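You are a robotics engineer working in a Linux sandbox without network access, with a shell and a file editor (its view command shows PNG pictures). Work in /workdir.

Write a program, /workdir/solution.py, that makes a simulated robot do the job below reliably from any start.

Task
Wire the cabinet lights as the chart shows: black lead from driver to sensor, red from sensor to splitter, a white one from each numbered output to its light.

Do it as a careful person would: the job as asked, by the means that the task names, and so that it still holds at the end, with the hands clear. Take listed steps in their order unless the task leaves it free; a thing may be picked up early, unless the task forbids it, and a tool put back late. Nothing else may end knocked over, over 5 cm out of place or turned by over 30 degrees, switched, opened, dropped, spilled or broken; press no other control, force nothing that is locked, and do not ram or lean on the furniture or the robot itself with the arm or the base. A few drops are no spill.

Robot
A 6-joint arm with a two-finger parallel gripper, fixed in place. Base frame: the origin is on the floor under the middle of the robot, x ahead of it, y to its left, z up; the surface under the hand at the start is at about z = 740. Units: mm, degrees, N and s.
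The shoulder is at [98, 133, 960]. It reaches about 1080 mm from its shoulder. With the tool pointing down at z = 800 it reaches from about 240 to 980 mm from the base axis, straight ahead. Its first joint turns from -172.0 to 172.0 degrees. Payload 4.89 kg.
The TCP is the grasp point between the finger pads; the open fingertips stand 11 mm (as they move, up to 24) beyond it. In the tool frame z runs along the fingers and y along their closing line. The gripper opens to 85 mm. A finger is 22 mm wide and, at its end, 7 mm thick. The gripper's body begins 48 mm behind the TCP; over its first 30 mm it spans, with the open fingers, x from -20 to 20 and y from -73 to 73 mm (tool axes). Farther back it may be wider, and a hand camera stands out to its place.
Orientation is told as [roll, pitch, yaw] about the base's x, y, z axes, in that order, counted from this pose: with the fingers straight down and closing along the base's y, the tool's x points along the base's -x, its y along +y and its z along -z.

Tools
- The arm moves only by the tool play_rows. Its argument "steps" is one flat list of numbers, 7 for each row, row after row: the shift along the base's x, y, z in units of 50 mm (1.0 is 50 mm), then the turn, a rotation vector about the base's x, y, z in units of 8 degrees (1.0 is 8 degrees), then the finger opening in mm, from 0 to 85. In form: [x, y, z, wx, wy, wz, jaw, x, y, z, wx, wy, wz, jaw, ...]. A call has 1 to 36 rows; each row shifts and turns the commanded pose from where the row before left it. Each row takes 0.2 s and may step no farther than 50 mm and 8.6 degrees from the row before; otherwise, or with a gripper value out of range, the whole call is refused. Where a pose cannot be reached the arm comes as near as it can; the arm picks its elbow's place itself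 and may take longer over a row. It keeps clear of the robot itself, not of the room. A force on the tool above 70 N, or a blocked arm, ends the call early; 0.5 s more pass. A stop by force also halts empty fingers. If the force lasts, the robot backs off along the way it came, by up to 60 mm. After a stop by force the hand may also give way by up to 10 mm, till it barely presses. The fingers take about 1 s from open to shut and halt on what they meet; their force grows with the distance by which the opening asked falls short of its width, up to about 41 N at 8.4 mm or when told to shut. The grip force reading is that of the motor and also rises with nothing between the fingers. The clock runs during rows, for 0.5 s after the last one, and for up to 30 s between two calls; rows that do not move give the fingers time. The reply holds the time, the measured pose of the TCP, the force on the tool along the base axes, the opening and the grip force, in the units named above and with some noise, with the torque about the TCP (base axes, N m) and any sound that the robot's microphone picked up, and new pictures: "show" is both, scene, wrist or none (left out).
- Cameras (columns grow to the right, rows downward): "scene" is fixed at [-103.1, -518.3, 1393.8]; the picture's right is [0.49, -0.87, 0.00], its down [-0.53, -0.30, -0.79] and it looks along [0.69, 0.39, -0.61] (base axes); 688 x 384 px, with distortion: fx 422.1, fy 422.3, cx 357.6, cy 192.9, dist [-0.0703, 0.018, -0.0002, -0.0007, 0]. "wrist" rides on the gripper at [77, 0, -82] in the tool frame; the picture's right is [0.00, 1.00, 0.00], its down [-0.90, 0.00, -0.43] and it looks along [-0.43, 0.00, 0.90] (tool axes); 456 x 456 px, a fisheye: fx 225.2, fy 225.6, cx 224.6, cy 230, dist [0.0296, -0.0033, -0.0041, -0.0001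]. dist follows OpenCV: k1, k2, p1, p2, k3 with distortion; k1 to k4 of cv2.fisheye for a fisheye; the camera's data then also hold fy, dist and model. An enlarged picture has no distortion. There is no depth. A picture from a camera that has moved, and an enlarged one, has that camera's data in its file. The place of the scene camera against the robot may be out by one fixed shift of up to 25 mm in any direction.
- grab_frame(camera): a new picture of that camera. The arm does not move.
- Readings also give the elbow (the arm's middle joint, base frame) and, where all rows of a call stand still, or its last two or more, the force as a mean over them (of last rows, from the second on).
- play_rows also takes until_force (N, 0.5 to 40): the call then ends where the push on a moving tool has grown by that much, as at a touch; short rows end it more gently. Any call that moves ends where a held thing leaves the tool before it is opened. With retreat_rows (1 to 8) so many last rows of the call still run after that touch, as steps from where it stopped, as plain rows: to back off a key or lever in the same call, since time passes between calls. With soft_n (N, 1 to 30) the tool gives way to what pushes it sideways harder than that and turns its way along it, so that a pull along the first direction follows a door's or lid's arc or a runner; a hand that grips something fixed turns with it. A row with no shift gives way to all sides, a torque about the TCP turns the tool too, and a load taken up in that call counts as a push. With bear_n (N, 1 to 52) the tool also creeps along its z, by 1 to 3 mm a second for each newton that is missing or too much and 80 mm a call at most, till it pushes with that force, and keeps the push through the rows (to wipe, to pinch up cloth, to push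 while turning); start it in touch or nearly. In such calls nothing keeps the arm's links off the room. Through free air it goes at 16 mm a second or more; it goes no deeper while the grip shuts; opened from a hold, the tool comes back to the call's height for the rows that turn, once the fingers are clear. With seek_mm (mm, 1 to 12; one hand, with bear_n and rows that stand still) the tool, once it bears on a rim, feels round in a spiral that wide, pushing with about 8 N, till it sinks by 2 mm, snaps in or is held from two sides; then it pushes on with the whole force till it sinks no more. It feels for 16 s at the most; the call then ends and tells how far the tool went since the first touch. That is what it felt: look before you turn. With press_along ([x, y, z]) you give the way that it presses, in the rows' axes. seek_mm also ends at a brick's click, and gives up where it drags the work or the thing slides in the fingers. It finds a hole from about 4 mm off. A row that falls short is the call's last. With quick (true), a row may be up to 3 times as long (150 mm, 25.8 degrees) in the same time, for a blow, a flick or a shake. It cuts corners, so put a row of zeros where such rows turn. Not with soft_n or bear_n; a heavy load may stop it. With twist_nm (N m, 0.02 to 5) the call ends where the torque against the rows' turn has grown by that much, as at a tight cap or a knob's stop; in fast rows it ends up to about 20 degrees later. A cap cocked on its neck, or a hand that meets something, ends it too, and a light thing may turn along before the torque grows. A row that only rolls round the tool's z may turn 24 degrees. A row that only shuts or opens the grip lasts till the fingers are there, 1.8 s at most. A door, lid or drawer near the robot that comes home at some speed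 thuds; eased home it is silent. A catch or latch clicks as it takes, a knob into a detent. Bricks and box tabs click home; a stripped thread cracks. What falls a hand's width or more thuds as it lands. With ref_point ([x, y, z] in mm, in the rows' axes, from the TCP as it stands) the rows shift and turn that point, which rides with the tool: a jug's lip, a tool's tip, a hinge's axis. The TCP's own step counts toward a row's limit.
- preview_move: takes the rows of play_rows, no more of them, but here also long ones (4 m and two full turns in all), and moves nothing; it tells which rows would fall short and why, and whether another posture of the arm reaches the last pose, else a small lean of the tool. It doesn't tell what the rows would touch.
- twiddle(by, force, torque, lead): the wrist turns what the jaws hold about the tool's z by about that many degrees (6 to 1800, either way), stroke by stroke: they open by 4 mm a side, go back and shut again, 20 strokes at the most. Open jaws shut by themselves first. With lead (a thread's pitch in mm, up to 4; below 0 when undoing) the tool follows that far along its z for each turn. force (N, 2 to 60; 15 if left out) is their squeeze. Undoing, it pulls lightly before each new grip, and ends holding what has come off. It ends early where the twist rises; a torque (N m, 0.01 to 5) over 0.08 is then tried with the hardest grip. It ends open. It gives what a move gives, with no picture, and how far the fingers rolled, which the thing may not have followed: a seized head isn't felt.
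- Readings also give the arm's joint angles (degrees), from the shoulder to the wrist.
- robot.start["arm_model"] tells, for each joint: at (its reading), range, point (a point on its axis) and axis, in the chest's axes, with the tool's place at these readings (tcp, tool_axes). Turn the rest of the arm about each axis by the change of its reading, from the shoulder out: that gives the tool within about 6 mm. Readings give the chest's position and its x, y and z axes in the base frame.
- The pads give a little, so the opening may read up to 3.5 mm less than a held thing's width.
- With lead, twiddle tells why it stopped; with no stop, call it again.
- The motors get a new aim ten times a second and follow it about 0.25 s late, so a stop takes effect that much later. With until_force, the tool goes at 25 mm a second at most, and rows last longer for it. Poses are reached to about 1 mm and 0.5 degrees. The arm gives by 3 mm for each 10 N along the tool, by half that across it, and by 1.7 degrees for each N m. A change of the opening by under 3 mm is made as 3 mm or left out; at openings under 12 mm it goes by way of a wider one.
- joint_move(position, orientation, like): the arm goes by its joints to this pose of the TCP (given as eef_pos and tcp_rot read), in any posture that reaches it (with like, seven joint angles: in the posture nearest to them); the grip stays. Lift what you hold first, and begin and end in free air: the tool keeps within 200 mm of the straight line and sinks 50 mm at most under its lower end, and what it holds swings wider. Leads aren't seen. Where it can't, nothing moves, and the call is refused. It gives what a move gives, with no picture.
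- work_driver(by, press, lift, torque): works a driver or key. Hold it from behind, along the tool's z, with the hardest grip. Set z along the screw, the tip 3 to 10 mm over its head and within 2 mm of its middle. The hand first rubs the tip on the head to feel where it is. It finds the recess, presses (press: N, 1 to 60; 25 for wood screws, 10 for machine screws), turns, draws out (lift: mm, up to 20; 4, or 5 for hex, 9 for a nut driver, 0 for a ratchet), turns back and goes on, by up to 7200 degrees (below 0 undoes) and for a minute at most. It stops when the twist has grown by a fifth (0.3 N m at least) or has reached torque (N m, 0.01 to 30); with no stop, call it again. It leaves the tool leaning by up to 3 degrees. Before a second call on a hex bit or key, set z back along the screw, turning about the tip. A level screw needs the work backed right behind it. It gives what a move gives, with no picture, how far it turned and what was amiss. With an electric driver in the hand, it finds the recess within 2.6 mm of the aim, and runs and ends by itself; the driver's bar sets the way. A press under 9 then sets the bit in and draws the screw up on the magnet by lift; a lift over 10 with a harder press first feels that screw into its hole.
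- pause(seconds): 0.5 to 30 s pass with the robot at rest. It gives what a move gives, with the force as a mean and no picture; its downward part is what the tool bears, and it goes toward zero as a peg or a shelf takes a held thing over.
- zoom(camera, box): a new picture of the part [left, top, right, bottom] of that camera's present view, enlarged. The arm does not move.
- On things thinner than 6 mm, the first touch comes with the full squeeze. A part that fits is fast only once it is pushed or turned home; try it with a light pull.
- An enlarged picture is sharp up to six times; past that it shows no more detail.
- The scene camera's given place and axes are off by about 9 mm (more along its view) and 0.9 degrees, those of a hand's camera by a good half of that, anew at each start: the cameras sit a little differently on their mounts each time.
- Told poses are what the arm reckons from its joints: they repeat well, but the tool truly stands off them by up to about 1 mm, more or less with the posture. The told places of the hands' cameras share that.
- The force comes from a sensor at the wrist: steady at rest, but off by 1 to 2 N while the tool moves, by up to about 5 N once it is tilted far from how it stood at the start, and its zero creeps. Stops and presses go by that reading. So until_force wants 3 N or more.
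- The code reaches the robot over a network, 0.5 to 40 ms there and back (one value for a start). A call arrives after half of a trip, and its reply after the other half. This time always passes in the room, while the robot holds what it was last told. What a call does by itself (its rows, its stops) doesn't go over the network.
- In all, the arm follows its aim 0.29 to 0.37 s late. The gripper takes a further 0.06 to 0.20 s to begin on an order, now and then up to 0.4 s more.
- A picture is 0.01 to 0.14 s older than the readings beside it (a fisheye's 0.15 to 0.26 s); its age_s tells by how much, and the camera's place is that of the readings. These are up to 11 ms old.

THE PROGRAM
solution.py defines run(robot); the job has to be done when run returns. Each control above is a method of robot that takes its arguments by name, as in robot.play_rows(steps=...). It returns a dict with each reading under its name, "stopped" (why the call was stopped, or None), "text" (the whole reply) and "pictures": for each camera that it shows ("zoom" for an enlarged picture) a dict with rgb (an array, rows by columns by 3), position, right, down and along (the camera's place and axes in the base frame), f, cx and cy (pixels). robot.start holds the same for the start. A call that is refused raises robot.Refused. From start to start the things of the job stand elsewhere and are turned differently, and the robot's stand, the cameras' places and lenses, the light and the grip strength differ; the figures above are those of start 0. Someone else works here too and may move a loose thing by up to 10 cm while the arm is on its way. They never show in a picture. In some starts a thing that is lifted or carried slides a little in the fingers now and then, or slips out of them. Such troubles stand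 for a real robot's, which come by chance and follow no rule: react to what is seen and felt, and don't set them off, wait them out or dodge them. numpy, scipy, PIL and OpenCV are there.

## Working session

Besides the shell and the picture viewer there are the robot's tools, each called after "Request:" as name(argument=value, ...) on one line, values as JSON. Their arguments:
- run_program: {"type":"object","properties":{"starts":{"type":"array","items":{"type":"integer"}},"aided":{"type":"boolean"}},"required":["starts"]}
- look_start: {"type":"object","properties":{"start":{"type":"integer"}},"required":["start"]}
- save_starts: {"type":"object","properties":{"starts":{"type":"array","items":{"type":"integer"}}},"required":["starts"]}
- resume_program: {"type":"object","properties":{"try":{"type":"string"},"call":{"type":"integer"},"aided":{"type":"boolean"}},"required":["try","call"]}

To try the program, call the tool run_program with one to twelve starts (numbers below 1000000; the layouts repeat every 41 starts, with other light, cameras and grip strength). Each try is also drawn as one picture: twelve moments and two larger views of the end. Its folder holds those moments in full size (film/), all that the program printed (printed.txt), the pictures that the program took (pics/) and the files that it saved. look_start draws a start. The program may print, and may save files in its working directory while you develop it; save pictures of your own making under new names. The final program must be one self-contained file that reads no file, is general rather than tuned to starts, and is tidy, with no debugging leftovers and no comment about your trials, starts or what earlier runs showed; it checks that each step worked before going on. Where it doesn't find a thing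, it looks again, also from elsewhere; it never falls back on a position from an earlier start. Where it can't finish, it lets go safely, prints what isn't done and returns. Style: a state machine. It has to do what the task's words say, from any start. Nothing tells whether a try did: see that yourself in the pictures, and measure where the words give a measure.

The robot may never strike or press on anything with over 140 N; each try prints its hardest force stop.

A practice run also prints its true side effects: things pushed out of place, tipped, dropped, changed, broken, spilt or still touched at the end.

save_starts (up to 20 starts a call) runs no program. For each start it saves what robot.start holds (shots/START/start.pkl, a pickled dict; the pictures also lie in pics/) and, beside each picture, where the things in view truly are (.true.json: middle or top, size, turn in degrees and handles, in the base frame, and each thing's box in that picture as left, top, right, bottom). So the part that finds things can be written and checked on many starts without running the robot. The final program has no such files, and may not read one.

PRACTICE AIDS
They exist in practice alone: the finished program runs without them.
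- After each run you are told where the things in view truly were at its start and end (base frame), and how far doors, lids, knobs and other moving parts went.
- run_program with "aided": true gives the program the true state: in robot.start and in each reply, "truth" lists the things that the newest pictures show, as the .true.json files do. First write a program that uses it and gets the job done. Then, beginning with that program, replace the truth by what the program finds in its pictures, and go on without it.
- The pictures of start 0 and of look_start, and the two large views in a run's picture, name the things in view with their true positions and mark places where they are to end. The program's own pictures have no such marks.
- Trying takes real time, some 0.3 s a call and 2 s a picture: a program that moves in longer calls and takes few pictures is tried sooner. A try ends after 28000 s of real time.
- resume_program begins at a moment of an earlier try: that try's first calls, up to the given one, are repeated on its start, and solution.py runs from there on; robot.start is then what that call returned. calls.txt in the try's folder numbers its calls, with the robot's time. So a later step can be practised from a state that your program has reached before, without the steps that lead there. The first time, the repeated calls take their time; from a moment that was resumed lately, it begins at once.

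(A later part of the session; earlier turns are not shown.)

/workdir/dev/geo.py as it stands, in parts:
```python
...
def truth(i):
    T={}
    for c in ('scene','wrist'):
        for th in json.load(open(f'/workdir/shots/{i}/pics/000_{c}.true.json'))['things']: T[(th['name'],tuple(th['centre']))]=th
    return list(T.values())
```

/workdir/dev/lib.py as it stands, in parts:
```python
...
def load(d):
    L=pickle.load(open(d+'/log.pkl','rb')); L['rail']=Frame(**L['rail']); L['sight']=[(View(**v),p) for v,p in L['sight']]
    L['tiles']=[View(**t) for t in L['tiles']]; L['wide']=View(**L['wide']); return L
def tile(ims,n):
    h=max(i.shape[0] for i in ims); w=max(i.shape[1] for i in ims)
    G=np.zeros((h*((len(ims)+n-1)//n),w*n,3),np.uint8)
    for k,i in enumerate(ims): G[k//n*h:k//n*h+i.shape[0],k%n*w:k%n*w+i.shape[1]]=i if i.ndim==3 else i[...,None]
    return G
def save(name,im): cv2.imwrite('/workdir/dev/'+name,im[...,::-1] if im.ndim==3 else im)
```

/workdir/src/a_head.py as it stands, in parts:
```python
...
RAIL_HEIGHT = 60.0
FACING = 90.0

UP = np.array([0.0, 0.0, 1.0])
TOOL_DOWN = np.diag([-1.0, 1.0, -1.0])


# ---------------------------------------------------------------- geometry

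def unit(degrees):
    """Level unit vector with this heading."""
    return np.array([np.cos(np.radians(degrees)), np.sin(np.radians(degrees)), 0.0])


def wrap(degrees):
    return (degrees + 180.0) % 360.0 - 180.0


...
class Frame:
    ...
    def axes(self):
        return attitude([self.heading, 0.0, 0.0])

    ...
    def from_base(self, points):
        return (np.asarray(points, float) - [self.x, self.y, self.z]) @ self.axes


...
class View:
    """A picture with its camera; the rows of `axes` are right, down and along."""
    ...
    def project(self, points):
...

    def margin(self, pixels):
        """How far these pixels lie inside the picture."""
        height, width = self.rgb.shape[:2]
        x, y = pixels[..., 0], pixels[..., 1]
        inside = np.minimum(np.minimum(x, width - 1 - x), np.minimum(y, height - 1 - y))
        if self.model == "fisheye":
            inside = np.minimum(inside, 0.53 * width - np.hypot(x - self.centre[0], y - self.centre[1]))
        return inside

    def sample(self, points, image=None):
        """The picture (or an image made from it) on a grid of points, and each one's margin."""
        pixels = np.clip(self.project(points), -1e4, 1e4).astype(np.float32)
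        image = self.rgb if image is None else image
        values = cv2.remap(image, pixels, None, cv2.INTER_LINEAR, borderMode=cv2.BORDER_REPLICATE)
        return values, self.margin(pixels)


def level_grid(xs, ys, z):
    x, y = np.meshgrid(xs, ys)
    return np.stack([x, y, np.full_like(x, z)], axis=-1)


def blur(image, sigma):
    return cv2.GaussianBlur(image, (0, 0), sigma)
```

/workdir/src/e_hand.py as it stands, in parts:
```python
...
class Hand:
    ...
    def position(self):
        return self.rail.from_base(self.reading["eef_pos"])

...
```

```bash
cd /workdir; cat src/b_rail.py src/e_hand.py src/z_collect.py; cat dev/lib.py dev/geo.py dev/col.py
```

```text
# ---------------------------------------------------------------- finding the rail

def rail_candidates(view):
    """Rough rail frames with their scores, best first: a grey bar with one dark box, on wood."""
    cell, middle = 8.0, 320.0
    ticks = np.arange(-1500.0, 1500.0, cell)
    grid = level_grid(ticks, ticks, TABLE_Z + 50.0)
    rgb, margin = view.sample(grid, blur(view.rgb, 0.8))
    seen = (margin > 0).astype(np.float32)
    log = np.log(rgb.astype(np.float32) + 6.0)

    def contrast(image, scale):
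        around = blur(image * seen, 12) / (blur(seen, 12) + 1e-3)
        return np.clip((image - around) / scale, -1, 1) * seen

    grey, bright = contrast(log[..., 2] - log[..., 0], 0.2), contrast(log.mean(axis=-1), 0.5)
    offsets = level_grid(np.arange(-60, 61) * cell, np.arange(-60, 61) * cell, 0.0)
    found = []
    for heading in np.arange(-180.0, 180.0, 2.5):
        x, y = offsets @ unit(heading) + middle, offsets @ unit(heading + 90)

        def mean_over(*boxes):
            mask = sum((x > x0) & (x < x1) & (y > y0) & (y < y1) for x0, x1, y0, y1 in boxes)
            return (mask / mask.sum()).astype(np.float32)

        bar = (mean_over((-90, 730, 0, 80)) - 0.5 * mean_over((-90, 730, -110, -50))
               - 0.2 * mean_over((-90, 730, 120, 150))
               - 0.3 * mean_over((-155, -125, 0, 90), (765, 795, 0, 90)))
        boxes = 0.5 * (mean_over((-85, 20, 0, 55), (185, 380, 0, 55)) - mean_over((62, 138, 0, 55)))
        score = (cv2.filter2D(grey, -1, bar, borderType=cv2.BORDER_CONSTANT)
                 + cv2.filter2D(bright, -1, boxes, borderType=cv2.BORDER_CONSTANT))
        score[(grid @ unit(heading + 90) < 250) | (np.hypot(grid[..., 0], grid[..., 1]) > 1150)] = -9
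        best = np.unravel_index(score.argmax(), score.shape)
        origin = grid[best] - middle * unit(heading)
        found.append((float(score[best]), Frame(origin[0], origin[1], heading)))
    distinct = []
    for score, frame in sorted(found, key=lambda pair: -pair[0]):
        if all(np.hypot(frame.x - f.x, frame.y - f.y) > 150 or abs(wrap(frame.heading - f.heading)) > 18
               for _, f in distinct):
            distinct.append((score, frame))
    return distinct[:3]


def find_sockets(view, slack):
    """Pixels of the holes in the white devices, by name; the view may be out by `slack` mm."""
    cell, half = 0.25, 22
    xs, zs = np.arange(-50.0, 755.0, cell), np.arange(-45.0, 45.0, cell) + SOCKET_Z
    x, z = np.meshgrid(xs, zs)
    face, margin = view.sample(np.stack([x, np.zeros_like(x), z], axis=-1),
                               blur(view.rgb.astype(np.float32).mean(axis=-1), 0.7))
    radius = np.hypot(*np.mgrid[-half:half + 1, -half:half + 1]) * cell
    hole = np.clip(radius - 2.6, 0, 1).astype(np.float32)
    match = np.pad(cv2.matchTemplate(face, hole, cv2.TM_CCOEFF_NORMED), half)
    match[(margin < 15) | (blur(face, 4) > 0.7 * blur(face, 16))] = 0
    row = int(np.argmin(abs(zs - SOCKET_Z)))
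    columns = {name: int(np.argmin(abs(xs - at))) for name, at in SOCKET_X.items() if "sensor" not in name}
    reach, near = int(slack / cell), int(3.0 / cell)
    peaks = cv2.dilate(np.clip(match - 0.6, 0, 1), np.ones((2 * near + 1, 2 * near + 1), np.uint8))
    votes = sum(peaks[row - reach:row + reach + 1, c - reach:c + reach + 1] for c in columns.values())
    votes = blur(votes, 4) - 0.1 * np.hypot(*np.mgrid[-reach:reach + 1, -reach:reach + 1]) / reach
    down, across = np.array(np.unravel_index(votes.argmax(), votes.shape)) - reach
    pixels = {}
    for name, column in columns.items():
        top, left = row + down - 2 * near, column + across - 2 * near
        window = match[top:top + 4 * near + 1, left:left + 4 * near + 1]
        if window.size and window.max() > 0.8:
            weight = np.clip(window - 0.9 * window.max(), 0, None)
            i, j = (np.indices(window.shape) * weight).sum(axis=(1, 2)) / weight.sum()
            pixels[name] = view.project([xs[0] + (left + j) * cell, 0.0, zs[0] + (top + i) * cell])
    return pixels


def fit_rail(sightings, frame):
    """The rail frame, the hand camera's mounting error and the misses (mm) of the sightings."""
    def misses(p):
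        rail, rows = Frame(*p[:3]), []
        for view, pixels in sightings:
            camera = view.seated(p[3:]).within(rail)
            for name, pixel in pixels.items():
                socket = np.array([SOCKET_X[name], 0.0, SOCKET_Z])
                depth = (socket - camera.position) @ camera.axes[2]
                rows.append((camera.project(socket) - pixel) * depth / camera.focal)
        return np.reshape(rows, (-1, 2))

    first = np.array([frame.x, frame.y, frame.heading, 0, 0, 0, 0, 0, 0])
    spread = np.array([40, 40, 3, 6, 6, 6, 0.6, 0.6, 0.6])
    fit = least_squares(lambda p: np.r_[misses(p).ravel() / 0.3, (p - first) / spread], first, loss="soft_l1")
    return Frame(*fit.x[:3]), fit.x[3:], np.linalg.norm(misses(fit.x), axis=1)


# ---------------------------------------------------------------- the arm and its camera

class Hand:
    """Moves the tool and takes pictures, all in the rail frame."""

    def __init__(self, robot):
        self.robot = robot
        self.reading = robot.start
        self.rail = Frame()
        self.mount = np.zeros(6)
        self.jaw = 85.0
        self.heard = ""
        self.lens = View.of(robot.start["pictures"]["wrist"])
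        position, axes = np.array(self.reading["eef_pos"], float), self._told_attitude() @ TOOL_DOWN
        self.lens = replace(self.lens, position=(self.lens.position - position) @ axes, axes=self.lens.axes @ axes)
        self._aim_at_reading()

    def _told_attitude(self):
        return Rotation.from_euler("xyz", self.reading["tcp_rot"], degrees=True).as_matrix()

    def _aim_at_reading(self):
        self._aim = np.array(self.reading["eef_pos"], float)
        self._aim_angles = Rotation.from_matrix(self._told_attitude()).as_euler("ZXY", degrees=True)
        joints = self.reading["joint angles"]
        wound = joints[0] - joints[-1]
        self._aim_angles[0] = wound + wrap(self._aim_angles[0] - wound)

    @property
    def position(self):
        return self.rail.from_base(self.reading["eef_pos"])

    @property
    def axes(self):
        return self.rail.axes.T @ self._told_attitude() @ TOOL_DOWN

    @property
    def aim(self):
        return self.rail.from_base(self._aim)

    @property
    def angles(self):
        return self._aim_angles - [self.rail.heading, 0.0, 0.0]

    @property
    def force(self):
        return np.array(self.reading.get("mean force", self.reading["wrist_force"])) @ self.rail.axes

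    @property
    def width(self):
        return self.reading["width"]

    def posture(self, position, angles):
        """The span from shoulder to wrist and the last joint's angle that this pose needs."""
        axes = self.rail.axes @ tool_axes(angles)
        wrist = self.rail.to_base(position) - 242.0 * axes[:, 2] - [60.0, 0.0, 960.0]
        swing = np.degrees(np.arctan2(wrist[1], wrist[0]) - np.arcsin(134.0 / max(np.hypot(*wrist[:2]), 135.0)))
        side = unit(swing + 90)
        link = np.cross(axes[:, 2], side)
        span = wrist - 134.0 * side - 100.0 * link / np.linalg.norm(link)
        return np.linalg.norm(span), wrap(swing - self.rail.heading - angles[0])

    def reaches(self, position, angles):
        span, twist = self.posture(position, angles)
        return 200.0 < span < 803.0 and abs(twist) < 163.0

    def move(self, position=None, angles=None, jaw=None, step=40.0, turn=7.5, rest=0, **limits):
        """Go straight to a pose, `step` mm a row; tell whether the move ran to its end."""
        self.jaw = self.jaw if jaw is None else float(jaw)
        goal = self._aim if position is None else self.rail.to_base(position)
        goal_angles = self._aim_angles
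        if angles is not None:
            twist = self.posture(self.rail.from_base(goal), angles)[1]
            wound = np.degrees(np.arctan2(goal[1], goal[0] - 60.0)) - 10.0 - twist
            goal_angles = np.array([wound + wrap(angles[0] + self.rail.heading - wound), *angles[1:]])
        shift, change = goal - self._aim, goal_angles - self._aim_angles
        count = int(max(1, np.ceil(np.linalg.norm(shift) / step), np.ceil(np.linalg.norm(change) / turn)))
        stages = Rotation.from_euler("ZXY", np.linspace(self._aim_angles, goal_angles, count + 1), degrees=True)
        turns = (stages[1:] * stages[:-1].inv()).as_rotvec(degrees=True)
        rows = [[*shift / count / 50.0, *w / 8.0, self.jaw] for w in turns] + [[0.0] * 6 + [self.jaw]] * rest
        self.heard = ""
        for first in range(0, len(rows), 36):
            self.reading = self.robot.play_rows(steps=np.ravel(rows[first:first + 36]).tolist(), **limits)
            self.heard += str(self.reading.get("heard", ""))
            if self.reading["stopped"]:
                self._aim_at_reading()
                return False
        self._aim, self._aim_angles = goal, goal_angles
        return True

    def camera(self):
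        """The hand camera as it stands now, in the rail frame."""
        lens = self.lens.seated(self.mount)
        return replace(lens, position=self.position + self.axes @ lens.position, axes=lens.axes @ self.axes.T)

    def corrected(self, view):
        return view.seated(self.mount).within(self.rail)

    def wide(self):
        return View.of(self.robot.grab_frame(camera="wrist")["pictures"]["wrist"])

    def zoom(self, points):
        """An enlarged picture, as told, that takes in these points."""
        camera, lens = self.camera(), self.lens
        q = (np.reshape(points, (-1, 3)) - camera.position) @ camera.axes.T
        flat = q[:, :2] / np.maximum(q[:, 2:], 0.3 * np.linalg.norm(q, axis=1, keepdims=True))
        window = np.r_[flat.min(axis=0), flat.max(axis=0)]

        def spanned(box):
            corners = (np.array(list(itertools.product(box[0::2], box[1::2]))) - lens.centre) / lens.focal
            bent = np.linalg.norm(corners, axis=1, keepdims=True) + 1e-9
            corners = corners / bent * np.tan(np.minimum(bent / (1 + lens.dist[0] * bent ** 2), 1.4))
            return np.r_[corners.min(axis=0), corners.max(axis=0)]

        size = np.array(lens.rgb.shape[1::-1], float)
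        pixels = camera.project(np.reshape(points, (-1, 3)))
        box = least_squares(lambda b: spanned(b) - window, np.r_[pixels.min(axis=0), pixels.max(axis=0)]).x
        middle = np.clip((box[:2] + box[2:]) / 2, 14, size - 14)
        half = np.maximum(abs(box[2:] - box[:2]) / 2, 12)
        box = np.clip(np.r_[middle - half, middle + half], 0, np.r_[size, size])
        return View.of(self.robot.zoom(camera="wrist", box=box.tolist())["pictures"]["zoom"])

    def look_from(self, eye, heading=FACING, pitch=0.0):
        """Bring the camera to this point."""
        angles = (heading, 0.0, pitch)
        return self.move(eye - tool_axes(angles) @ self.lens.seated(self.mount).position, angles, rest=2)


import pickle,time
SURVEY_EYE=np.array([340.,-120.,400.])
def run(robot):
    hand=Hand(robot); t0=time.time()
    score,hand.rail=rail_candidates(View.of(robot.start['pictures']['scene']))[0]; print(score)
    hand.move(hand.aim*[1,1,0]+[0,0,max(hand.aim[2],340)])
    hand.look_from(SURVEY_EYE)
    c=rail_candidates(hand.wide()); print([round(x[0],2) for x in c]); hand.rail=c[0][1]
    sight=[]
    stations=[((290,-130,260),90,[(190,370),(440,630),(-10,210)]),((380,-100,210),150,[(240,460)]),((580,-85,180),90,[(440,540),(610,710)]),((230,-100,210),30,[(190,370)]),((130,-85,180),90,[(-10,10),(190,300)])]
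    for eye,h,spans in stations:
        eye=np.array(eye,float)
        hand.look_from(eye,h)
        for x0,x1 in spans:
            sl=30 if not sight else 15
            v=hand.zoom([[x,0,z] for x in (x0-sl,x1+sl) for z in (20,55)])
            px=find_sockets(hand.corrected(v),sl); sight.append((v,px))
            hand.rail,hand.mount,m=fit_rail(sight,hand.rail); print(len(px),end=' ')
    print(hand.mount.round(2),m.round(2).max(),m.mean().round(2))
    hand.jaw=14;hand.look_from(SURVEY_EYE,pitch=13)
    fing=hand.zoom(hand.position+np.array([[x,y,z] for x in (-25,25) for y in (-15,15) for z in (10,25)])@hand.axes.T); fp=(hand.position,hand.axes,hand.width)
    hand.move(jaw=85,rest=5)
    tiles=[]
    for x in np.arange(-200,900,220):
        for y in (-340,-160):
            tiles.append(hand.corrected(hand.zoom(level_grid([x,x+220.],[y,y+180.],4))))
    d=lambda v:dict(v.__dict__)
    pickle.dump(dict(rail=d(hand.rail),mount=hand.mount,sight=[(d(v),p) for v,p in sight],tiles=[d(t) for t in tiles],fing=d(hand.corrected(fing)),fp=fp,wide=d(hand.corrected(hand.wide()))),open('log.pkl','wb'))
    print(time.time()-t0)
import sys,pickle,glob,json,time
for f in sorted(glob.glob('/workdir/src/[a-g]_*.py')): exec(compile(open(f).read(),f,'exec'))
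def load(d):
    L=pickle.load(open(d+'/log.pkl','rb')); L['rail']=Frame(**L['rail']); L['sight']=[(View(**v),p) for v,p in L['sight']]
    L['tiles']=[View(**t) for t in L['tiles']]; L['wide']=View(**L['wide']); return L
def tile(ims,n):
    h=max(i.shape[0] for i in ims); w=max(i.shape[1] for i in ims)
    G=np.zeros((h*((len(ims)+n-1)//n),w*n,3),np.uint8)
    for k,i in enumerate(ims): G[k//n*h:k//n*h+i.shape[0],k%n*w:k%n*w+i.shape[1]]=i if i.ndim==3 else i[...,None]
    return G
def save(name,im): cv2.imwrite('/workdir/dev/'+name,im[...,::-1] if im.ndim==3 else im)
import numpy as np, cv2, pickle, json
def cam_R(c): return np.array([c['right'],c['down'],c['along']],float)
def project(c,P):
    P=np.asarray(P,float); q=(P-np.asarray(c['position']))@cam_R(c).T
    x,y,z=q[...,0],q[...,1],q[...,2]
    m=c.get('model'); d=c.get('dist'); fy=c.get('fy',c['f'])
    if m=='fisheye':
        r=np.hypot(x,y); t=np.arctan2(r,z); t2=t*t
        td=t*(1+t2*(d[0]+t2*(d[1]+t2*(d[2]+t2*d[3])))); s=td/np.maximum(r,1e-9)
        u,v=x*s,y*s
    else:
        u,v=x/z,y/z
        if d is not None and m=='radial':
            r2=u*u+v*v; k=1+r2*(d[0]+r2*(d[1]+r2*d[4]))
            u,v=u*k+2*d[2]*u*v+d[3]*(r2+2*u*u), v*k+d[2]*(r2+2*v*v)+2*d[3]*u*v
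    return np.stack([c['cx']+c['f']*u,c['cy']+fy*v],-1)
def ray(c,uv):
    uv=np.asarray(uv,float); m=c.get('model'); d=c.get('dist'); fy=c.get('fy',c['f'])
    u=(uv[...,0]-c['cx'])/c['f']; v=(uv[...,1]-c['cy'])/fy
    if m=='fisheye':
        td=np.hypot(u,v); t=td.copy()
        for _ in range(10):
            t2=t*t; t=td/(1+t2*(d[0]+t2*(d[1]+t2*(d[2]+t2*d[3]))))
        s=np.sin(t)/np.maximum(td,1e-9); q=np.stack([u*s,v*s,np.cos(t)],-1)
    else:
        x,y=u.copy(),v.copy()
        if d is not None and m=='radial':
            for _ in range(10):
                r2=x*x+y*y; k=1+r2*(d[0]+r2*(d[1]+r2*d[4]))
                x,y=(u-2*d[2]*x*y-d[3]*(r2+2*x*x))/k,(v-d[2]*(r2+2*y*y)-2*d[3]*x*y)/k
        q=np.stack([x,y,np.ones_like(x)],-1); q/=np.linalg.norm(q,axis=-1,keepdims=True)
    return q@cam_R(c)
def onz(c,uv,z):
    r=ray(c,uv); p=np.asarray(c['position']); return p+r*((z-p[2])/r[...,2])[...,None]
def ortho(c,org,ex,ey,w,h,s,z):
    g=np.stack(np.meshgrid(np.arange(w),np.arange(h)),-1)*s
    P=np.zeros((h,w,3)); P[...,:2]=np.asarray(org)+g[...,:1]*np.asarray(ex)+g[...,1:]*np.asarray(ey); P[...,2]=z
    uv=project(c,P).astype(np.float32)
    return cv2.remap(c['rgb'],uv[...,0],uv[...,1],cv2.INTER_CUBIC)
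def start(i): return pickle.load(open(f'/workdir/shots/{i}/start.pkl','rb'))
def truth(i):
    T={}
    for c in ('scene','wrist'):
        for th in json.load(open(f'/workdir/shots/{i}/pics/000_{c}.true.json'))['things']: T[(th['name'],tuple(th['centre']))]=th
    return list(T.values())
exec(open('lib.py').read())
H=[]
for d in sorted(glob.glob('../runs/010*')):
    L=load(d); F=[]
    g=level_grid(np.arange(-200,900,0.5),np.arange(-8,-266,-0.5),4)
    refs=[]
    for t in L['tiles']:
        im,m=t.sample(g); T=m>2
        lg=np.log(blur(im.astype(np.float32),0.7)+8); warm=lg[...,0]-lg[...,2]
        r=np.median(warm[T]); w=(T&(abs(warm-r)<0.18)).astype(np.float32)
        sm=lambda a: cv2.resize(blur(cv2.resize(a,None,fx=.125,fy=.125,interpolation=cv2.INTER_AREA),4),a.shape[1::-1])
        ref=sm(lg*w[...,None])/(sm(w)[...,None]+1e-6); f=(lg-ref)[T]; F.append(f); refs.append(r)
    F=np.concatenate(F); dw=F[:,0]-F[:,2]; dl=F[:,1]; dr=F[:,0]-F[:,1]
    print(d,np.round(refs,2),np.percentile(dw,[0.5,1,2,3,5,10,50,90]).round(2))
    h1=np.histogram2d(-dl,dw,bins=170,range=[[-1,2],[-1,1]])[0]; h2=np.histogram2d(-dr,dw,bins=170,range=[[-1.5,.5],[-1,1]])[0]
    H+=[(np.clip(np.log1p(h)*30,0,255)).astype(np.uint8) for h in (h1,h2)]
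for h in H: h[:,0]=255; h[0]=255; h[::4,42]=255
save('t.png',cv2.resize(tile(H,8),None,fx=1,fy=1))
```

```bash
cd /workdir/dev; cat > mos.py <<'E'
exec(open('lib.py').read())
ims=[]
for d in sys.argv[1:]:
    L=load('../runs/'+d)
    g=level_grid(np.arange(-200,900,0.7),np.arange(30,-300,-0.7),4)
    best=np.full(g.shape[:2],-1e9); out=np.zeros(g.shape,np.uint8)
    for t in L['tiles']:
        im,m=t.sample(g); k=m>best; out[k]=im[k]; best[k]=m[k]
    ims.append(out)
save('t.png',tile(ims,1))
E
python mos.py 010_start0 010_start24; cat ../runs/010_start0/calls.txt | head -50; cat ../shots/0/pics/000_scene.true.json | head -c 1500
```

```text
1 2.4 s play_rows
2 4.6 s play_rows
3 4.6 s grab_frame
4 7.9 s play_rows
5 7.9 s zoom
6 8.1 s zoom
7 8.2 s zoom
8 10.9 s play_rows
9 10.9 s zoom
10 13.9 s play_rows
11 13.9 s zoom
12 14.1 s zoom
13 17.0 s play_rows
14 17.0 s zoom
15 19.8 s play_rows
16 19.8 s zoom
17 20.0 s zoom
18 22.9 s play_rows
19 22.9 s zoom
20 25.7 s play_rows
21 25.7 s zoom
22 25.7 s zoom
23 25.7 s zoom
24 25.7 s zoom
25 25.7 s zoom
26 25.8 s zoom
27 25.8 s zoom
28 25.8 s zoom
29 25.8 s zoom
30 25.8 s zoom
31 25.8 s grab_frame
{"time_s": 0.0, "things": [{"name": "black lead", "centre": [792.0, -25.0, 743.0], "corners": [[872.0, 45.0, 747.0], [713.0, -95.0, 747.0], [713.0, -95.0, 747.0], [872.0, 45.0, 747.0]], "top_z": 747.0, "box": [352, 129, 369, 166]}, {"name": "black plug", "centre": [887.0, 59.0, 747.0], "size": [14.0, 14.0, 46.0], "yaw": -124.0, "tilt": 90, "foot_top_z": [740.0, 754.0], "box": [349, 121, 355, 129]}, {"name": "black plug", "centre": [697.0, -109.0, 747.0], "size": [14.0, 14.0, 46.0], "yaw": -125.0, "tilt": 90, "foot_top_z": [740.0, 754.0], "box": [367, 166, 374, 176]}, {"name": "red lead", "centre": [508.0, -304.0, 744.0], "corners": [[605.0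, -242.0, 747.0], [412.0, -370.0, 747.0], [412.0, -370.0, 747.0], [605.0, -242.0, 747.0]], "top_z": 747.0, "box": [400, 207, 419, 281]}, {"name": "red plug", "centre": [623.0, -231.0, 747.0], "size": [14.0, 14.0, 46.0], "yaw": -123.0, "tilt": 90, "foot_top_z": [740.0, 754.0], "box": [397, 195, 404, 207]}, {"name": "red plug", "centre": [396.0, -382.0, 747.0], "size": [14.0, 14.0, 46.0], "yaw": 122.0, "tilt": 90, "foot_top_z": [740.0, 754.0], "box": [417, 281, 426, 300]}, {"name": "white lead", "centre": [622.0, -176.0, 742.0], "corners": [[764.0, 24.0, 747.0], [764.0, 24.0, 747.0], [479.0, -377.0, 747.0], [479.0, -377.0, 747.0]], "top_z": 747.0, "box": [340, 147, 435, 260]}, {"name": "white plug", "centre": [776.0, 41.0, 747.0], "size": [14.0, 14.0, 46.0], "yaw": -107.0, "tilt": 90, "foot_top_z": [740.0, 754.0], "box": [334, 139, 342, 148]},
```

View /workdir/dev/t.png

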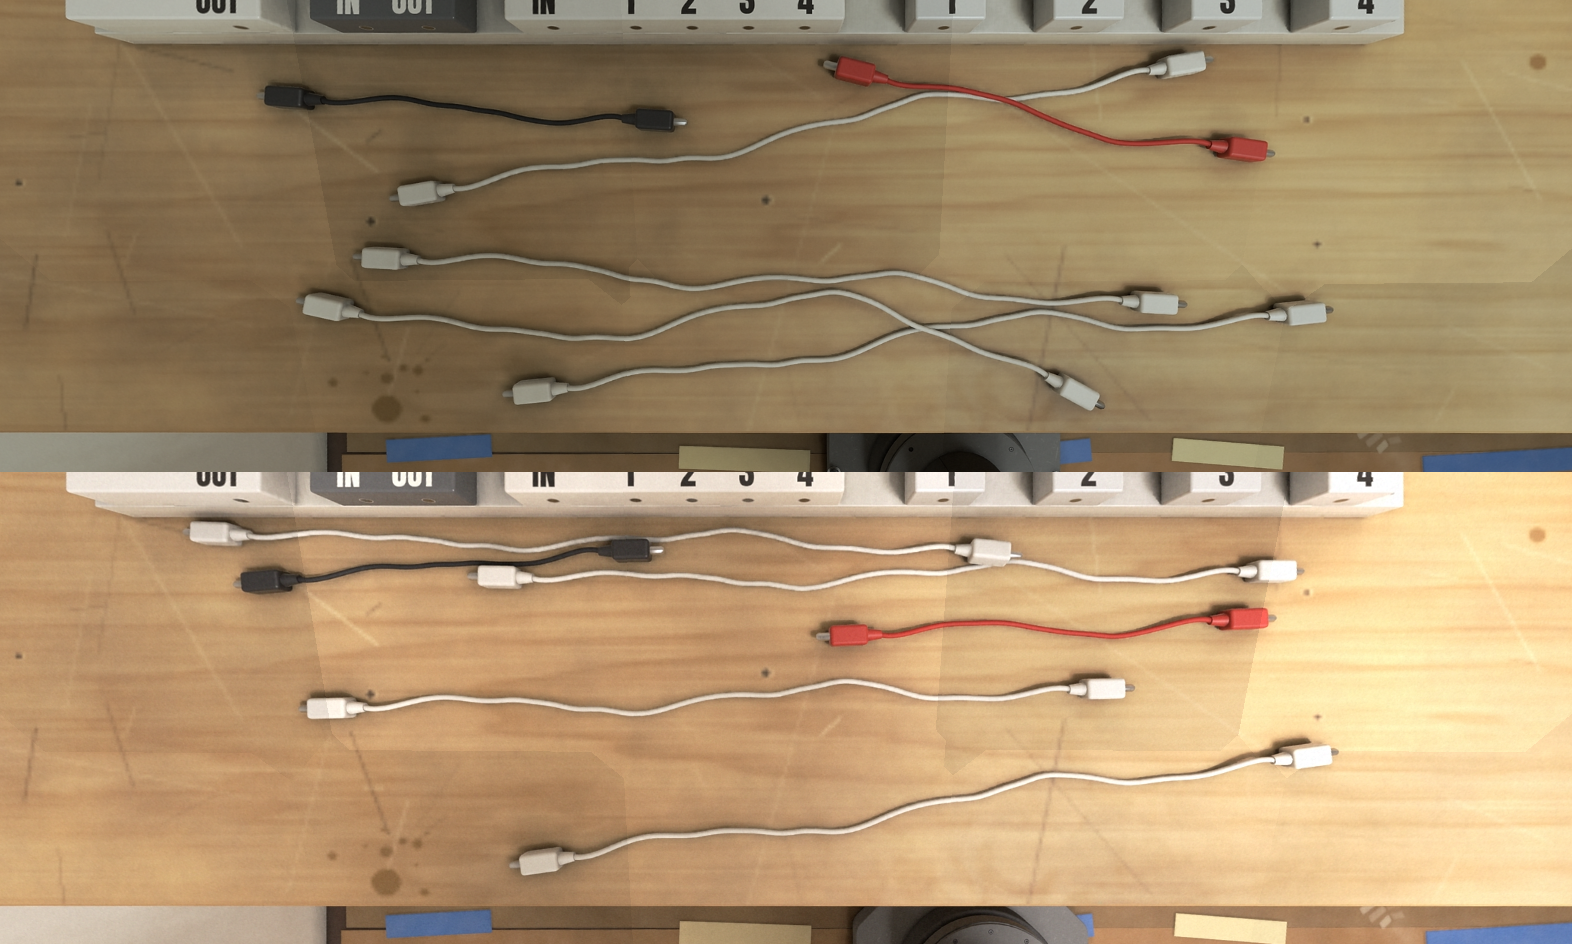

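```bash
cd /workdir; cat > src/c_leads.py <<'E'
# ---------------------------------------------------------------- seeing the leads

@dataclass(eq=False)
class Plug:
    """A plug by the middle of its body; `cable` runs from its sleeve to that of its mate."""
    colour: str
    position: np.ndarray
    heading: float
    score: float = 1.0
    socket: str = ""
    mate: "Plug" = None
    cable: np.ndarray = None

    def at(self, along):
        return self.position + np.multiply.outer(along, unit(self.heading))


def ramp(values, low, high):
    return np.clip((values - low) / (high - low), 0.0, 1.0)


def lead_masks(rgb, table):
    """How black, red and white each pixel is, judged against the wood around it."""
    def spread(image):
        small = cv2.resize(image, None, fx=0.125, fy=0.125, interpolation=cv2.INTER_AREA)
        return cv2.resize(blur(small, 4) + 0.02 * blur(small, 16), image.shape[1::-1])

    log = np.log(blur(rgb.astype(np.float32), 0.7) + 8.0)
    warm, ruddy = log[..., 0] - log[..., 2], log[..., 0] - log[..., 1]
    wood = table & (warm > np.percentile(warm[table], 70) - 0.2) & (ruddy < np.median(ruddy[table]) + 0.2)
    wood = wood.astype(np.float32)
    r, g, b = np.moveaxis(log - spread(log * wood[..., None]) / (spread(wood)[..., None] + 1e-9), -1, 0)
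    grey, dark = ramp(b - r, 0.08, 0.28), ramp(-g, 0.25, 0.55)
    return np.stack([grey * dark, ramp(r - g, 0.15, 0.45), grey * (1 - dark)], axis=-1)


def top_view(views, low, high, cell):
    """Pictures taken from one point, joined into one of the table as seen straight down.

    Its channels tell how black, red and white a spot is, and whether it was seen.
    """
    grid = level_grid(np.arange(low[0], high[0], cell), np.arange(high[1], low[1], -cell), 0.0)
    table = (grid[..., 1] > TABLE_EDGE + 3) & (grid[..., 1] < -2)
    image = np.zeros(grid.shape[:2] + (4,), np.float32)
    deepest = np.zeros(grid.shape[:2])
    for view in views:
        rgb, margin = view.sample(grid)
        better = table & (margin > deepest)
        if better.sum() > 100:
            image[better, :3], image[better, 3] = lead_masks(rgb, table & (margin > 0))[better], 1.0
            deepest[better] = margin[better]
    eye = views[0].position
    return View(image, eye, np.diag([1.0, -1.0, -1.0]), np.full(2, eye[2] / cell),
                np.array([eye[0] - low[0], high[1] - eye[1]]) / cell, "pinhole", np.zeros(0))


def plug_fit(top, own, poses):
    """How well a lying plug explains the mask `own`, for each pose (x, y, heading)."""
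    centre = np.c_[poses[:, :2], np.full(len(poses), PLUG_Z)]
    ahead, left = unit(poses[:, 2]), unit(poses[:, 2] + 90)
    slant = (centre - top.position) / (top.position[2] - PLUG_Z)
    lean_x, lean_y = (np.sum(slant * axis, axis=1, keepdims=True) for axis in (ahead, left))
    long, wide = (half + 5 * abs(lean) + 2 * np.hypot(1, lean) for half, lean in ((11, lean_x), (5, lean_y)))

    def mean(x, y):
        x, y = np.broadcast_arrays(x + 0 * long, y)
        return top.sample(centre[:, None] + x[..., None] * ahead[:, None] + y[..., None] * left[:, None], own)[0].mean(1)

    run, side = np.repeat([-8.0, -4.0, 0.0, 4.0, 8.0], 2), np.tile([-1.0, 1.0], 5)
    run = run + 5 * lean_x * side * np.clip(3 * lean_y, -1, 1)
    end, corner = np.repeat([-1.0, 1.0], 2), np.tile([-1.0, 1.0], 2)
    drift = 5 * lean_y * end * np.clip(3 * lean_x, -1, 1)
    flanks = mean(run, side * (wide - 1.3)), mean(run, side * (wide + 1.3))
    ends = (mean(end * (long - 1.3), 4.0 * corner + drift),
            mean(end * (long + 1.5), (5.6 - 0.6 * end) * corner + drift))
    sleeve = mean(np.array([-20.0, -20.0, -22.0, -26.0, -29.0, -32.0]), np.array([-2.5, 2.5, 0, 0, 0, 0]))
    beyond = mean(np.array([26.0, 29.0, 32.0]), 0.0)
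    body = mean(np.tile([-9.0, -3.0, 3.0, 9.0], 2), np.repeat([-2.5, 2.5], 4))
    return (0.4 * flanks[0] - 0.3 * flanks[1] + 0.3 * ends[0] - 0.25 * ends[1]
            + 0.3 * sleeve - 0.15 * beyond + 0.5 * (body - 1))


def find_plugs(top, colour, least=0.55):
    """The plugs of this colour that lie in the top view, the clearest first."""
    cell = top.position[2] / top.focal[0]
    masks, seen = top.rgb[..., :3], top.rgb[..., 3]
    own = masks[..., COLOURS.index(colour)]
    solid = cv2.morphologyEx(own, cv2.MORPH_CLOSE, np.ones((int(2 / cell) | 1,) * 2, np.uint8))
    depth = cv2.distanceTransform(((solid > 0.4) | (seen < 0.5) & (blur(own, 4 / cell) > 0.15)).astype(np.uint8),
                                  cv2.DIST_L2, 5) * cell
    stride = int(round(2.0 / cell))
    spots = top.locate(np.argwhere((depth * (own > 0.4))[::stride, ::stride] > 4.5)[:, ::-1] * stride, PLUG_Z)
    own = blur(solid + 0.5 * (1 - seen), 0.6 / cell)
    headings = np.arange(-180.0, 180.0, 10.0)
    poses = np.c_[np.repeat(spots[:, :2], len(headings), axis=0), np.tile(headings, len(spots))]
    scores = np.concatenate([plug_fit(top, own, part) for part in np.array_split(poses, len(poses) // 20000 + 1)
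                             if len(part)] or [[]])
    nudges = np.array(list(itertools.product((-1, 0, 1), (-1, 0, 1), (-4, 0, 4))), float)
    plugs = []
    while len(scores) and scores.max() > least - 0.15:
        pose = first = poses[scores.argmax()]
        for size in (1.0, 1.0, 0.5, 0.5, 0.25):
            fits = plug_fit(top, own, pose + size * nudges)
            pose = pose + size * nudges[fits.argmax()]
        if fits.max() > least:
            plugs.append(Plug(colour, np.array([pose[0], pose[1], PLUG_Z]), wrap(pose[2]), float(fits.max())))
        offsets = poses[:, :2] - first[:2]
        scores[(abs(offsets @ unit(pose[2])[:2]) < 20) & (abs(offsets @ unit(pose[2] + 90)[:2]) < 11)] = -1
    return plugs


E
python - <<'E'
import re
s=open('src/a_head.py').read()
s=s.replace('''    return np.array([np.cos(np.radians(degrees)), np.sin(np.radians(degrees)), 0.0])''','''    angle = np.radians(degrees)
    return np.stack([np.cos(angle), np.sin(angle), np.zeros_like(angle)], axis=-1)''')
s=s.replace('''FACING = 90.0
''','''FACING = 90.0
TABLE_EDGE = -272.0

# The leads.
COLOURS = ("black", "red", "white")
PLUG_Z = 7.0
''')
s=s.replace('''    def margin(self, pixels):''','''    def locate(self, pixels, z):
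        """The points at height z that these pixels of an undistorted picture show."""
        flat = (np.asarray(pixels, float) - self.centre) / self.focal
        rays = flat @ self.axes[:2] + self.axes[2]
        return self.position + rays * ((z - self.position[2]) / rays[..., 2])[..., None]

    def margin(self, pixels):''')
open('src/a_head.py','w').write(s)
E
cd dev; cat > p1.py <<'E'
exec(open('lib.py').read())
import geo
ims=[]
for d in sorted(glob.glob('../runs/010*')):
    L=load(d); n=int(d.split('start')[1]); t0=time.time()
    top=top_view(L['tiles'],(-200,-290),(900,10),0.5); t1=time.time()
    P=[p for c in COLOURS for p in find_plugs(top,c,0.35)]
    T=[L['rail'].from_base(t['centre']) for t in geo.truth(n) if 'plug' in t['name']]; T=np.array(T)
    print(n,round(t1-t0,2),round(time.time()-t1,2),' '.join('%s%.2f(%.1f)'%(p.colour[0],p.score,np.linalg.norm((T-p.position)[:,:2],axis=1).min()) for p in P))
    im=(top.rgb[...,:3]@np.array([[60,120,255],[255,40,40],[255,255,255]])).clip(0,255).astype(np.uint8).copy()
    for p in P:
        a,b=top.project(p.at(np.array([0,23.]))).astype(int); cv2.line(im,a,b,(0,200,0),2); cv2.circle(im,a,4,(0,200,0),-1)
    ims.append(cv2.resize(im,None,fx=.7,fy=.7,interpolation=cv2.INTER_AREA))
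save('t.png',tile(ims[:3],1))
E
python p1.py
```

```text
0 1.09 0.16 b0.74(4.8) b0.77(1.6) r0.95(1.0) r0.94(0.2) w0.93(1.0) w0.96(1.1) w0.93(1.9) w0.94(138.2) w0.84(1.0) w0.95(0.9) w0.83(0.7) w0.69(101.6)
10 1.04 0.16 b0.77(1.1) b0.69(1.3) r0.94(0.7) r0.84(2.4) w0.95(122.8) w0.95(1.0) w0.95(0.9) w0.87(1.4) w0.94(0.7) w0.96(0.8) w0.90(1.1) w0.81(104.2)
22 0.99 0.15 b0.78(1.2) b0.78(0.5) r0.95(0.8) r0.94(0.7) w0.96(1.7) w0.96(1.5) w0.96(1.7) w0.91(0.7) w0.92(0.9) w0.96(111.4) w0.87(1.2) w0.70(75.6)
24 1.02 0.16 b0.71(2.0) b0.72(1.3) r0.96(0.6) r0.94(1.0) w0.91(1.0) w0.96(2.6) w0.90(0.5) w0.92(180.9) w0.95(1.7) w0.90(2.6) w0.74(0.7) w0.67(106.2)
31 0.97 0.16 b0.82(0.8) b0.82(1.2) r0.94(0.9) r0.93(0.3) w0.97(1.8) w0.96(1.6) w0.92(0.2) w0.94(71.5) w0.96(2.0) w0.89(0.8) w0.67(122.1) w0.70(0.4)
36 1.06 0.17 b0.78(1.1) b0.80(1.2) r0.95(0.7) r0.93(1.6) w0.95(99.0) w0.95(2.2) w0.87(0.9) w0.96(2.4) w0.95(2.4) w0.92(55.0) w0.94(0.5) w0.78(0.7)
40 1.02 0.16 b0.72(1.3) b0.52(1.1) r0.91(0.9) r0.90(1.1) w0.92(1.3) w0.95(194.9) w0.90(1.7) w0.93(2.7) w0.94(2.0) w0.81(126.5) w0.95(1.6) w0.64(1.6)
7 0.99 0.15 b0.77(0.9) b0.64(3.0) r0.95(1.1) r0.95(1.1) w0.91(0.6) w0.95(1.9) w0.90(0.7) w0.91(1.6) w0.94(168.3) w0.79(80.9) w0.81(0.4) w0.73(1.6) w0.53(20.6)
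```

View /workdir/dev/t.png

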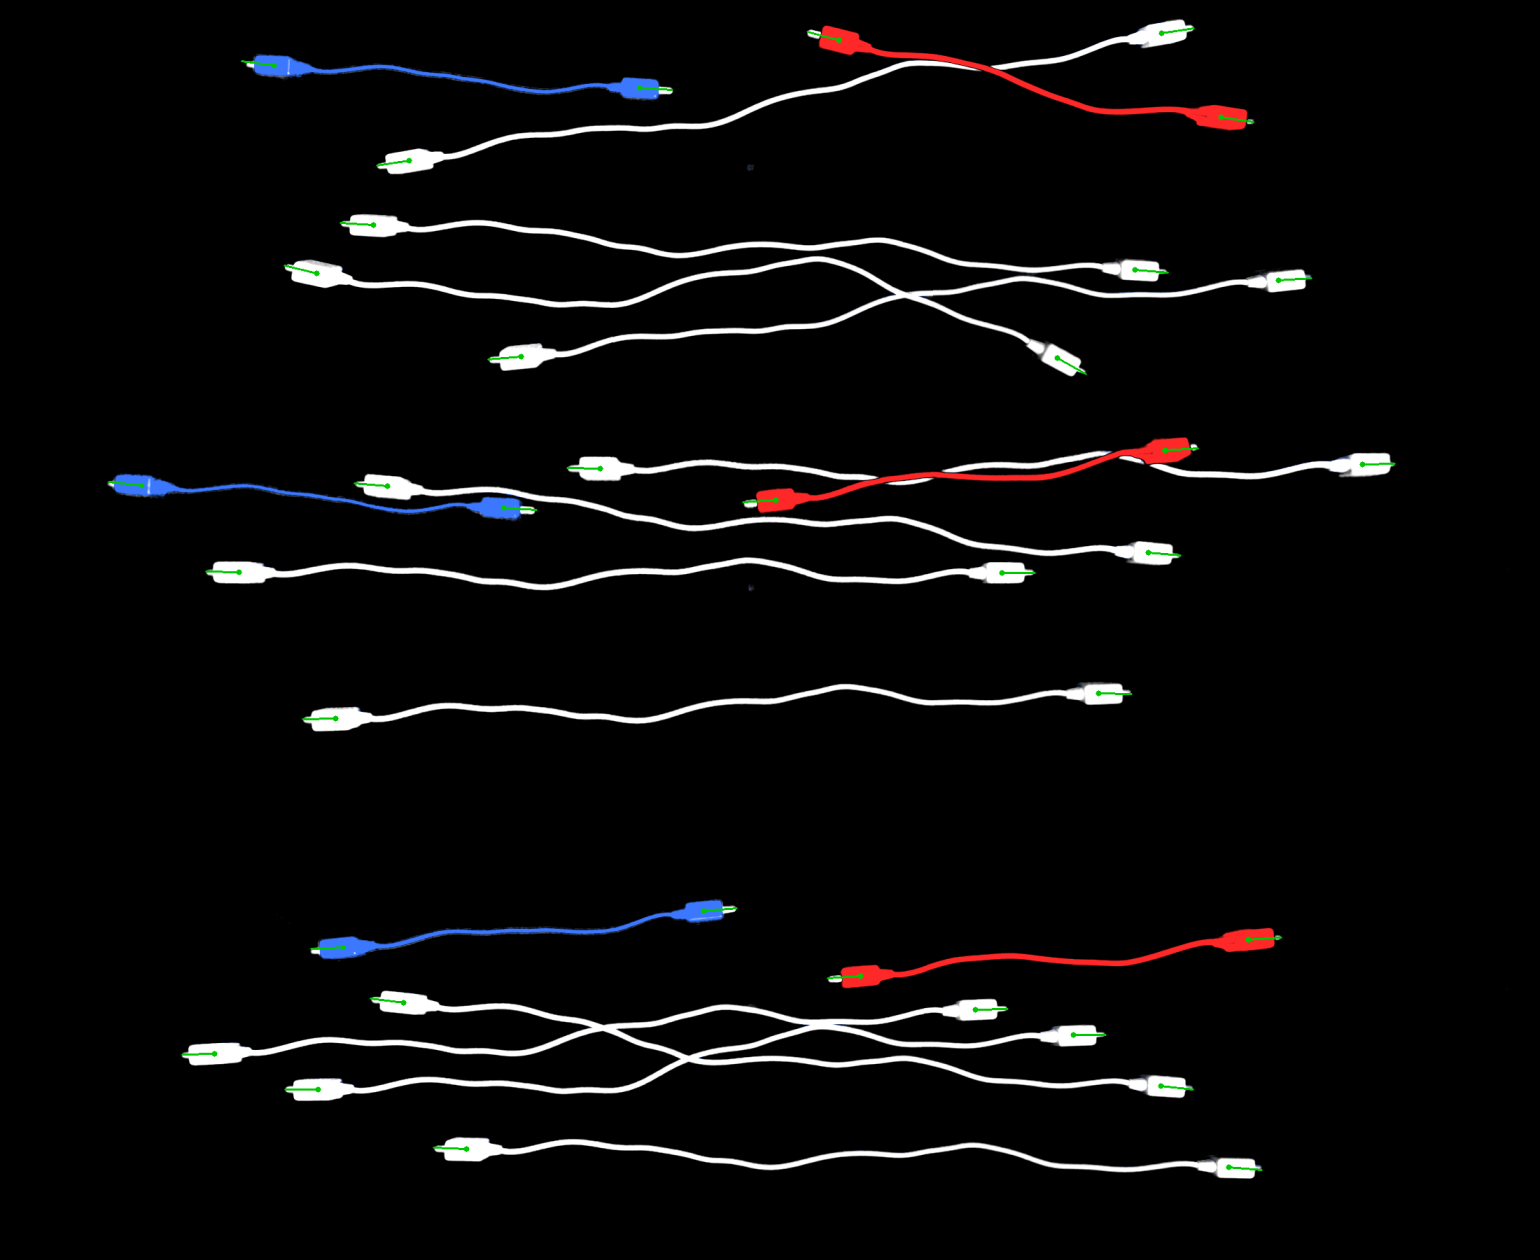

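```bash
cd /workdir; python - <<'E'
s=open('src/c_leads.py').read()
s=s.replace('''    return np.stack([grey * dark, ramp(r - g, 0.15, 0.45), grey * (1 - dark)], axis=-1)''','''    black = cv2.dilate(grey * dark, cv2.getStructuringElement(cv2.MORPH_CROSS, (3, 3)))
    return np.stack([black, ramp(r - g, 0.15, 0.45), grey * (1 - dark)], axis=-1)''')
s+='''def cable_costs(top, colour):
    """For each pixel, the cost of a step of this colour's cable through it."""
    cell = top.position[2] / top.focal[0]
    own, others = top.rgb[..., COLOURS.index(colour)], top.rgb[..., :3].sum(axis=-1)

    def depth(mask):
        return cv2.distanceTransform((mask > 0.5).astype(np.uint8), cv2.DIST_L2, 5) * cell

    on_own = 3.0 * (1 - np.minimum(blur(depth(own), 0.5 / cell) / 1.7, 1)) ** 2
    hidden = 0.6 + 2.4 * (1 - np.minimum(blur(depth(others), 0.5 / cell) / 1.7, 1)) ** 2
    return np.where(top.rgb[..., 3] > 0.5, np.minimum(on_own, hidden), 0.8).astype(np.float32)


def droop(run, plug):
    """Height of a cable at this distance from a plug's sleeve."""
    share = np.clip(run / (90.0 if plug.socket else 30.0), 0, 1)
    return CABLE_Z + (plug.position[2] - CABLE_Z) * (1 - share * share * (3 - 2 * share))


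def follow_cable(top, costs, plug, ends):
    """Beam search along the cable of a plug: the cheapest way (cost, points) to each of the ends.

    The entry for None is the cheapest way of the lead's length, wherever it ends.
    """
    step, length = 5.0, CABLE_LENGTH[plug.colour]
    turns = np.array([-26.0, -17.0, -10.0, -4.5, 0.0, 4.5, 10.0, 17.0, 26.0])
    start = np.array([plug.at(-SLEEVE) + aside * unit(plug.heading + 90) for aside in (-2, -1, 0, 1, 2)])
    points, headings, total = start, np.full(5, plug.heading + 180.0), np.zeros(5)
    stages, ways = [(points, None)], {}

    def way_to(index):
        way = []
        for stage_points, parents in reversed(stages):
            way.append(stage_points[index])
            index = index if parents is None else parents[index]
        return np.array(way[::-1])

    for run in np.arange(step, length + 45.0, step):
        headings = headings[:, None] + turns
        z = droop(run, plug)
        if ends and all(end.socket for end in ends):
            z = max(z, droop(length - run, ends[0]))
        rise = z - points[0, 2]
        moves = np.sqrt(step ** 2 - rise ** 2) * unit(headings) + rise * UP
        misfit = sum(top.sample(points[:, None] + share * moves, costs)[0] for share in (0.5, 1.0)) / 2
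        total = (total[:, None] + misfit + (turns / 22.0) ** 2).ravel()
        points, headings = (points[:, None] + moves).reshape(-1, 3), headings.ravel()
        order = np.argsort(total)
        order = order[total[order] < total[order[0]] + 16.0]
        cells = np.round(np.c_[points[order, :2] / 1.5, headings[order] % 360 / 9.0]).astype(np.int64)
        keep = order[np.sort(np.unique(cells @ [1 << 24, 1 << 8, 1], return_index=True)[1])[:1500]]
        points, headings, total = points[keep], headings[keep], total[keep]
        stages.append((points, keep // len(turns)))
        if run <= length:
            ways[None] = total[0], way_to(0) if run + step > length else None
        for end in ends if run > length - 60.0 else ():
            offsets = top.locate(top.project(end.at(-SLEEVE)), z) - points
            ahead, aside = offsets @ unit(end.heading), offsets @ unit(end.heading + 90)
            slack = 9.0 if plug.socket or end.socket else 5.0
            cost = (total + (aside / 3.0) ** 2 + (wrap(headings - end.heading) / 35.0) ** 2
                    + 0.5 * ((run + ahead - length) / slack) ** 2 + 99.0 * (abs(ahead - 3.0) > 3.5))
            if cost.min() < ways.get(end, (90.0,))[0]:
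                ways[end] = cost.min(), np.vstack([way_to(cost.argmin()), end.at(-SLEEVE)])
    return ways


'''
open('src/c_leads.py','w').write(s)
s=open('src/a_head.py').read()
s=s.replace('''PLUG_Z = 7.0
''','''CABLE_LENGTH = {"black": 212.0, "red": 232.0, "white": 495.0}
CABLE_Z = 2.0
PLUG_Z = 7.0
SLEEVE = 23.0
''')
open('src/a_head.py','w').write(s)
E
cd dev; cat > p2.py <<'E'
exec(open('lib.py').read())
ims=[]
for d in sorted(glob.glob('../runs/010*')):
    L=load(d); n=int(d.split('start')[1]); t0=time.time()
    top=top_view(L['tiles'],(-200,-290),(900,10),0.5); t1=time.time()
    im=(top.rgb[...,:3]@np.array([[60,120,255],[255,40,40],[255,255,255]])*.5).clip(0,255).astype(np.uint8).copy()
    out=[]
    for c,k in zip(COLOURS,(2,2,8)):
        P=find_plugs(top,c,0.35)[:k]; costs=cable_costs(top,c)
        for i,p in enumerate(P):
            if abs(p.heading)<90: continue
            w=follow_cable(top,costs,p,[q for q in P if q is not p])
            r=sorted([(v[0],np.linalg.norm(np.diff(v[1],axis=0),axis=1).sum(),v[1]) for e,v in w.items() if e is not None],key=lambda a:a[0])
            out.append(c[0]+' '.join('%.1f/%.0f'%a[:2] for a in r))
            if r: cv2.polylines(im,[top.project(r[0][2]).astype(np.int32)],False,tuple(int(v) for v in np.random.randint(60,256,3)),2)
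    print(n,round(time.time()-t1,2),' | '.join(out))
    ims.append(cv2.resize(im,None,fx=.5,fy=.5,interpolation=cv2.INTER_AREA))
save('t.png',tile(ims[2:],1))
E
python p2.py
```

```text
0 0.93 b3.1/212 | r2.0/236 | w12.0/500 | w5.1/500 | w5.9/500 42.3/490 | w4.9/500 36.9/460
10 0.95 b5.1/212 | r2.3/236 | w4.2/500 | w22.0/500 | w3.3/500 | w4.4/501 37.0/496
22 1.06 b2.1/213 | r1.6/235 | w4.7/500 69.3/445 | w4.6/500 | w3.9/500 | w5.7/500
24 1.28 b3.9/212 | r1.7/235 | w4.3/500 | w6.4/500 | w3.8/500 | w | w
31 1.04 b1.9/212 | r2.0/236 | w3.9/500 | w6.0/501 | w5.6/505 | w4.0/500
36 0.97 b5.0/213 | r2.1/235 | w6.3/500 | w8.1/500 | w8.6/500 | w3.8/500
40 0.97 b4.8/213 | r2.2/235 | w6.0/506 | w3.9/500 | w3.0/500 | w3.9/500
7 1.03 b4.4/212 | r1.6/235 | w3.8/500 | w4.4/500 | w6.4/507 37.6/506 | w6.4/500
```

```bash
cd /workdir/dev; cat > r1.py <<'E'
exec(open('lib.py').read())
import geo
R=pickle.load(open('rails.pkl','rb')); print(type(R),list(R.items())[:1] if isinstance(R,dict) else R[:1])
print([ (t['name'],t['centre'],t.get('size')) for t in geo.truth(0) if 'plug' not in t['name'] and 'lead' not in t['name']])
print(set(t['name'] for i in range(41) for t in geo.truth(i)))
E
python r1.py; grep -n "rails.pkl" *.py | head
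```

```text
<class 'dict'> [(0, (array([922.27416998,  42.27416998]), np.float64(3.9269908169872414)))]
[]
{'black lead', 'red plug', 'white plug', 'white lead', 'black plug', 'red lead'}
r1.py:3:R=pickle.load(open('rails.pkl','rb')); print(type(R),list(R.items())[:1] if isinstance(R,dict) else R[:1])
rail0.py:42:    cv2.imwrite('t.png',np.vstack([np.hstack(ims[j:j+3]) for j in range(0,45,3)])); pickle.dump(res,open('rails.pkl','wb'))
```

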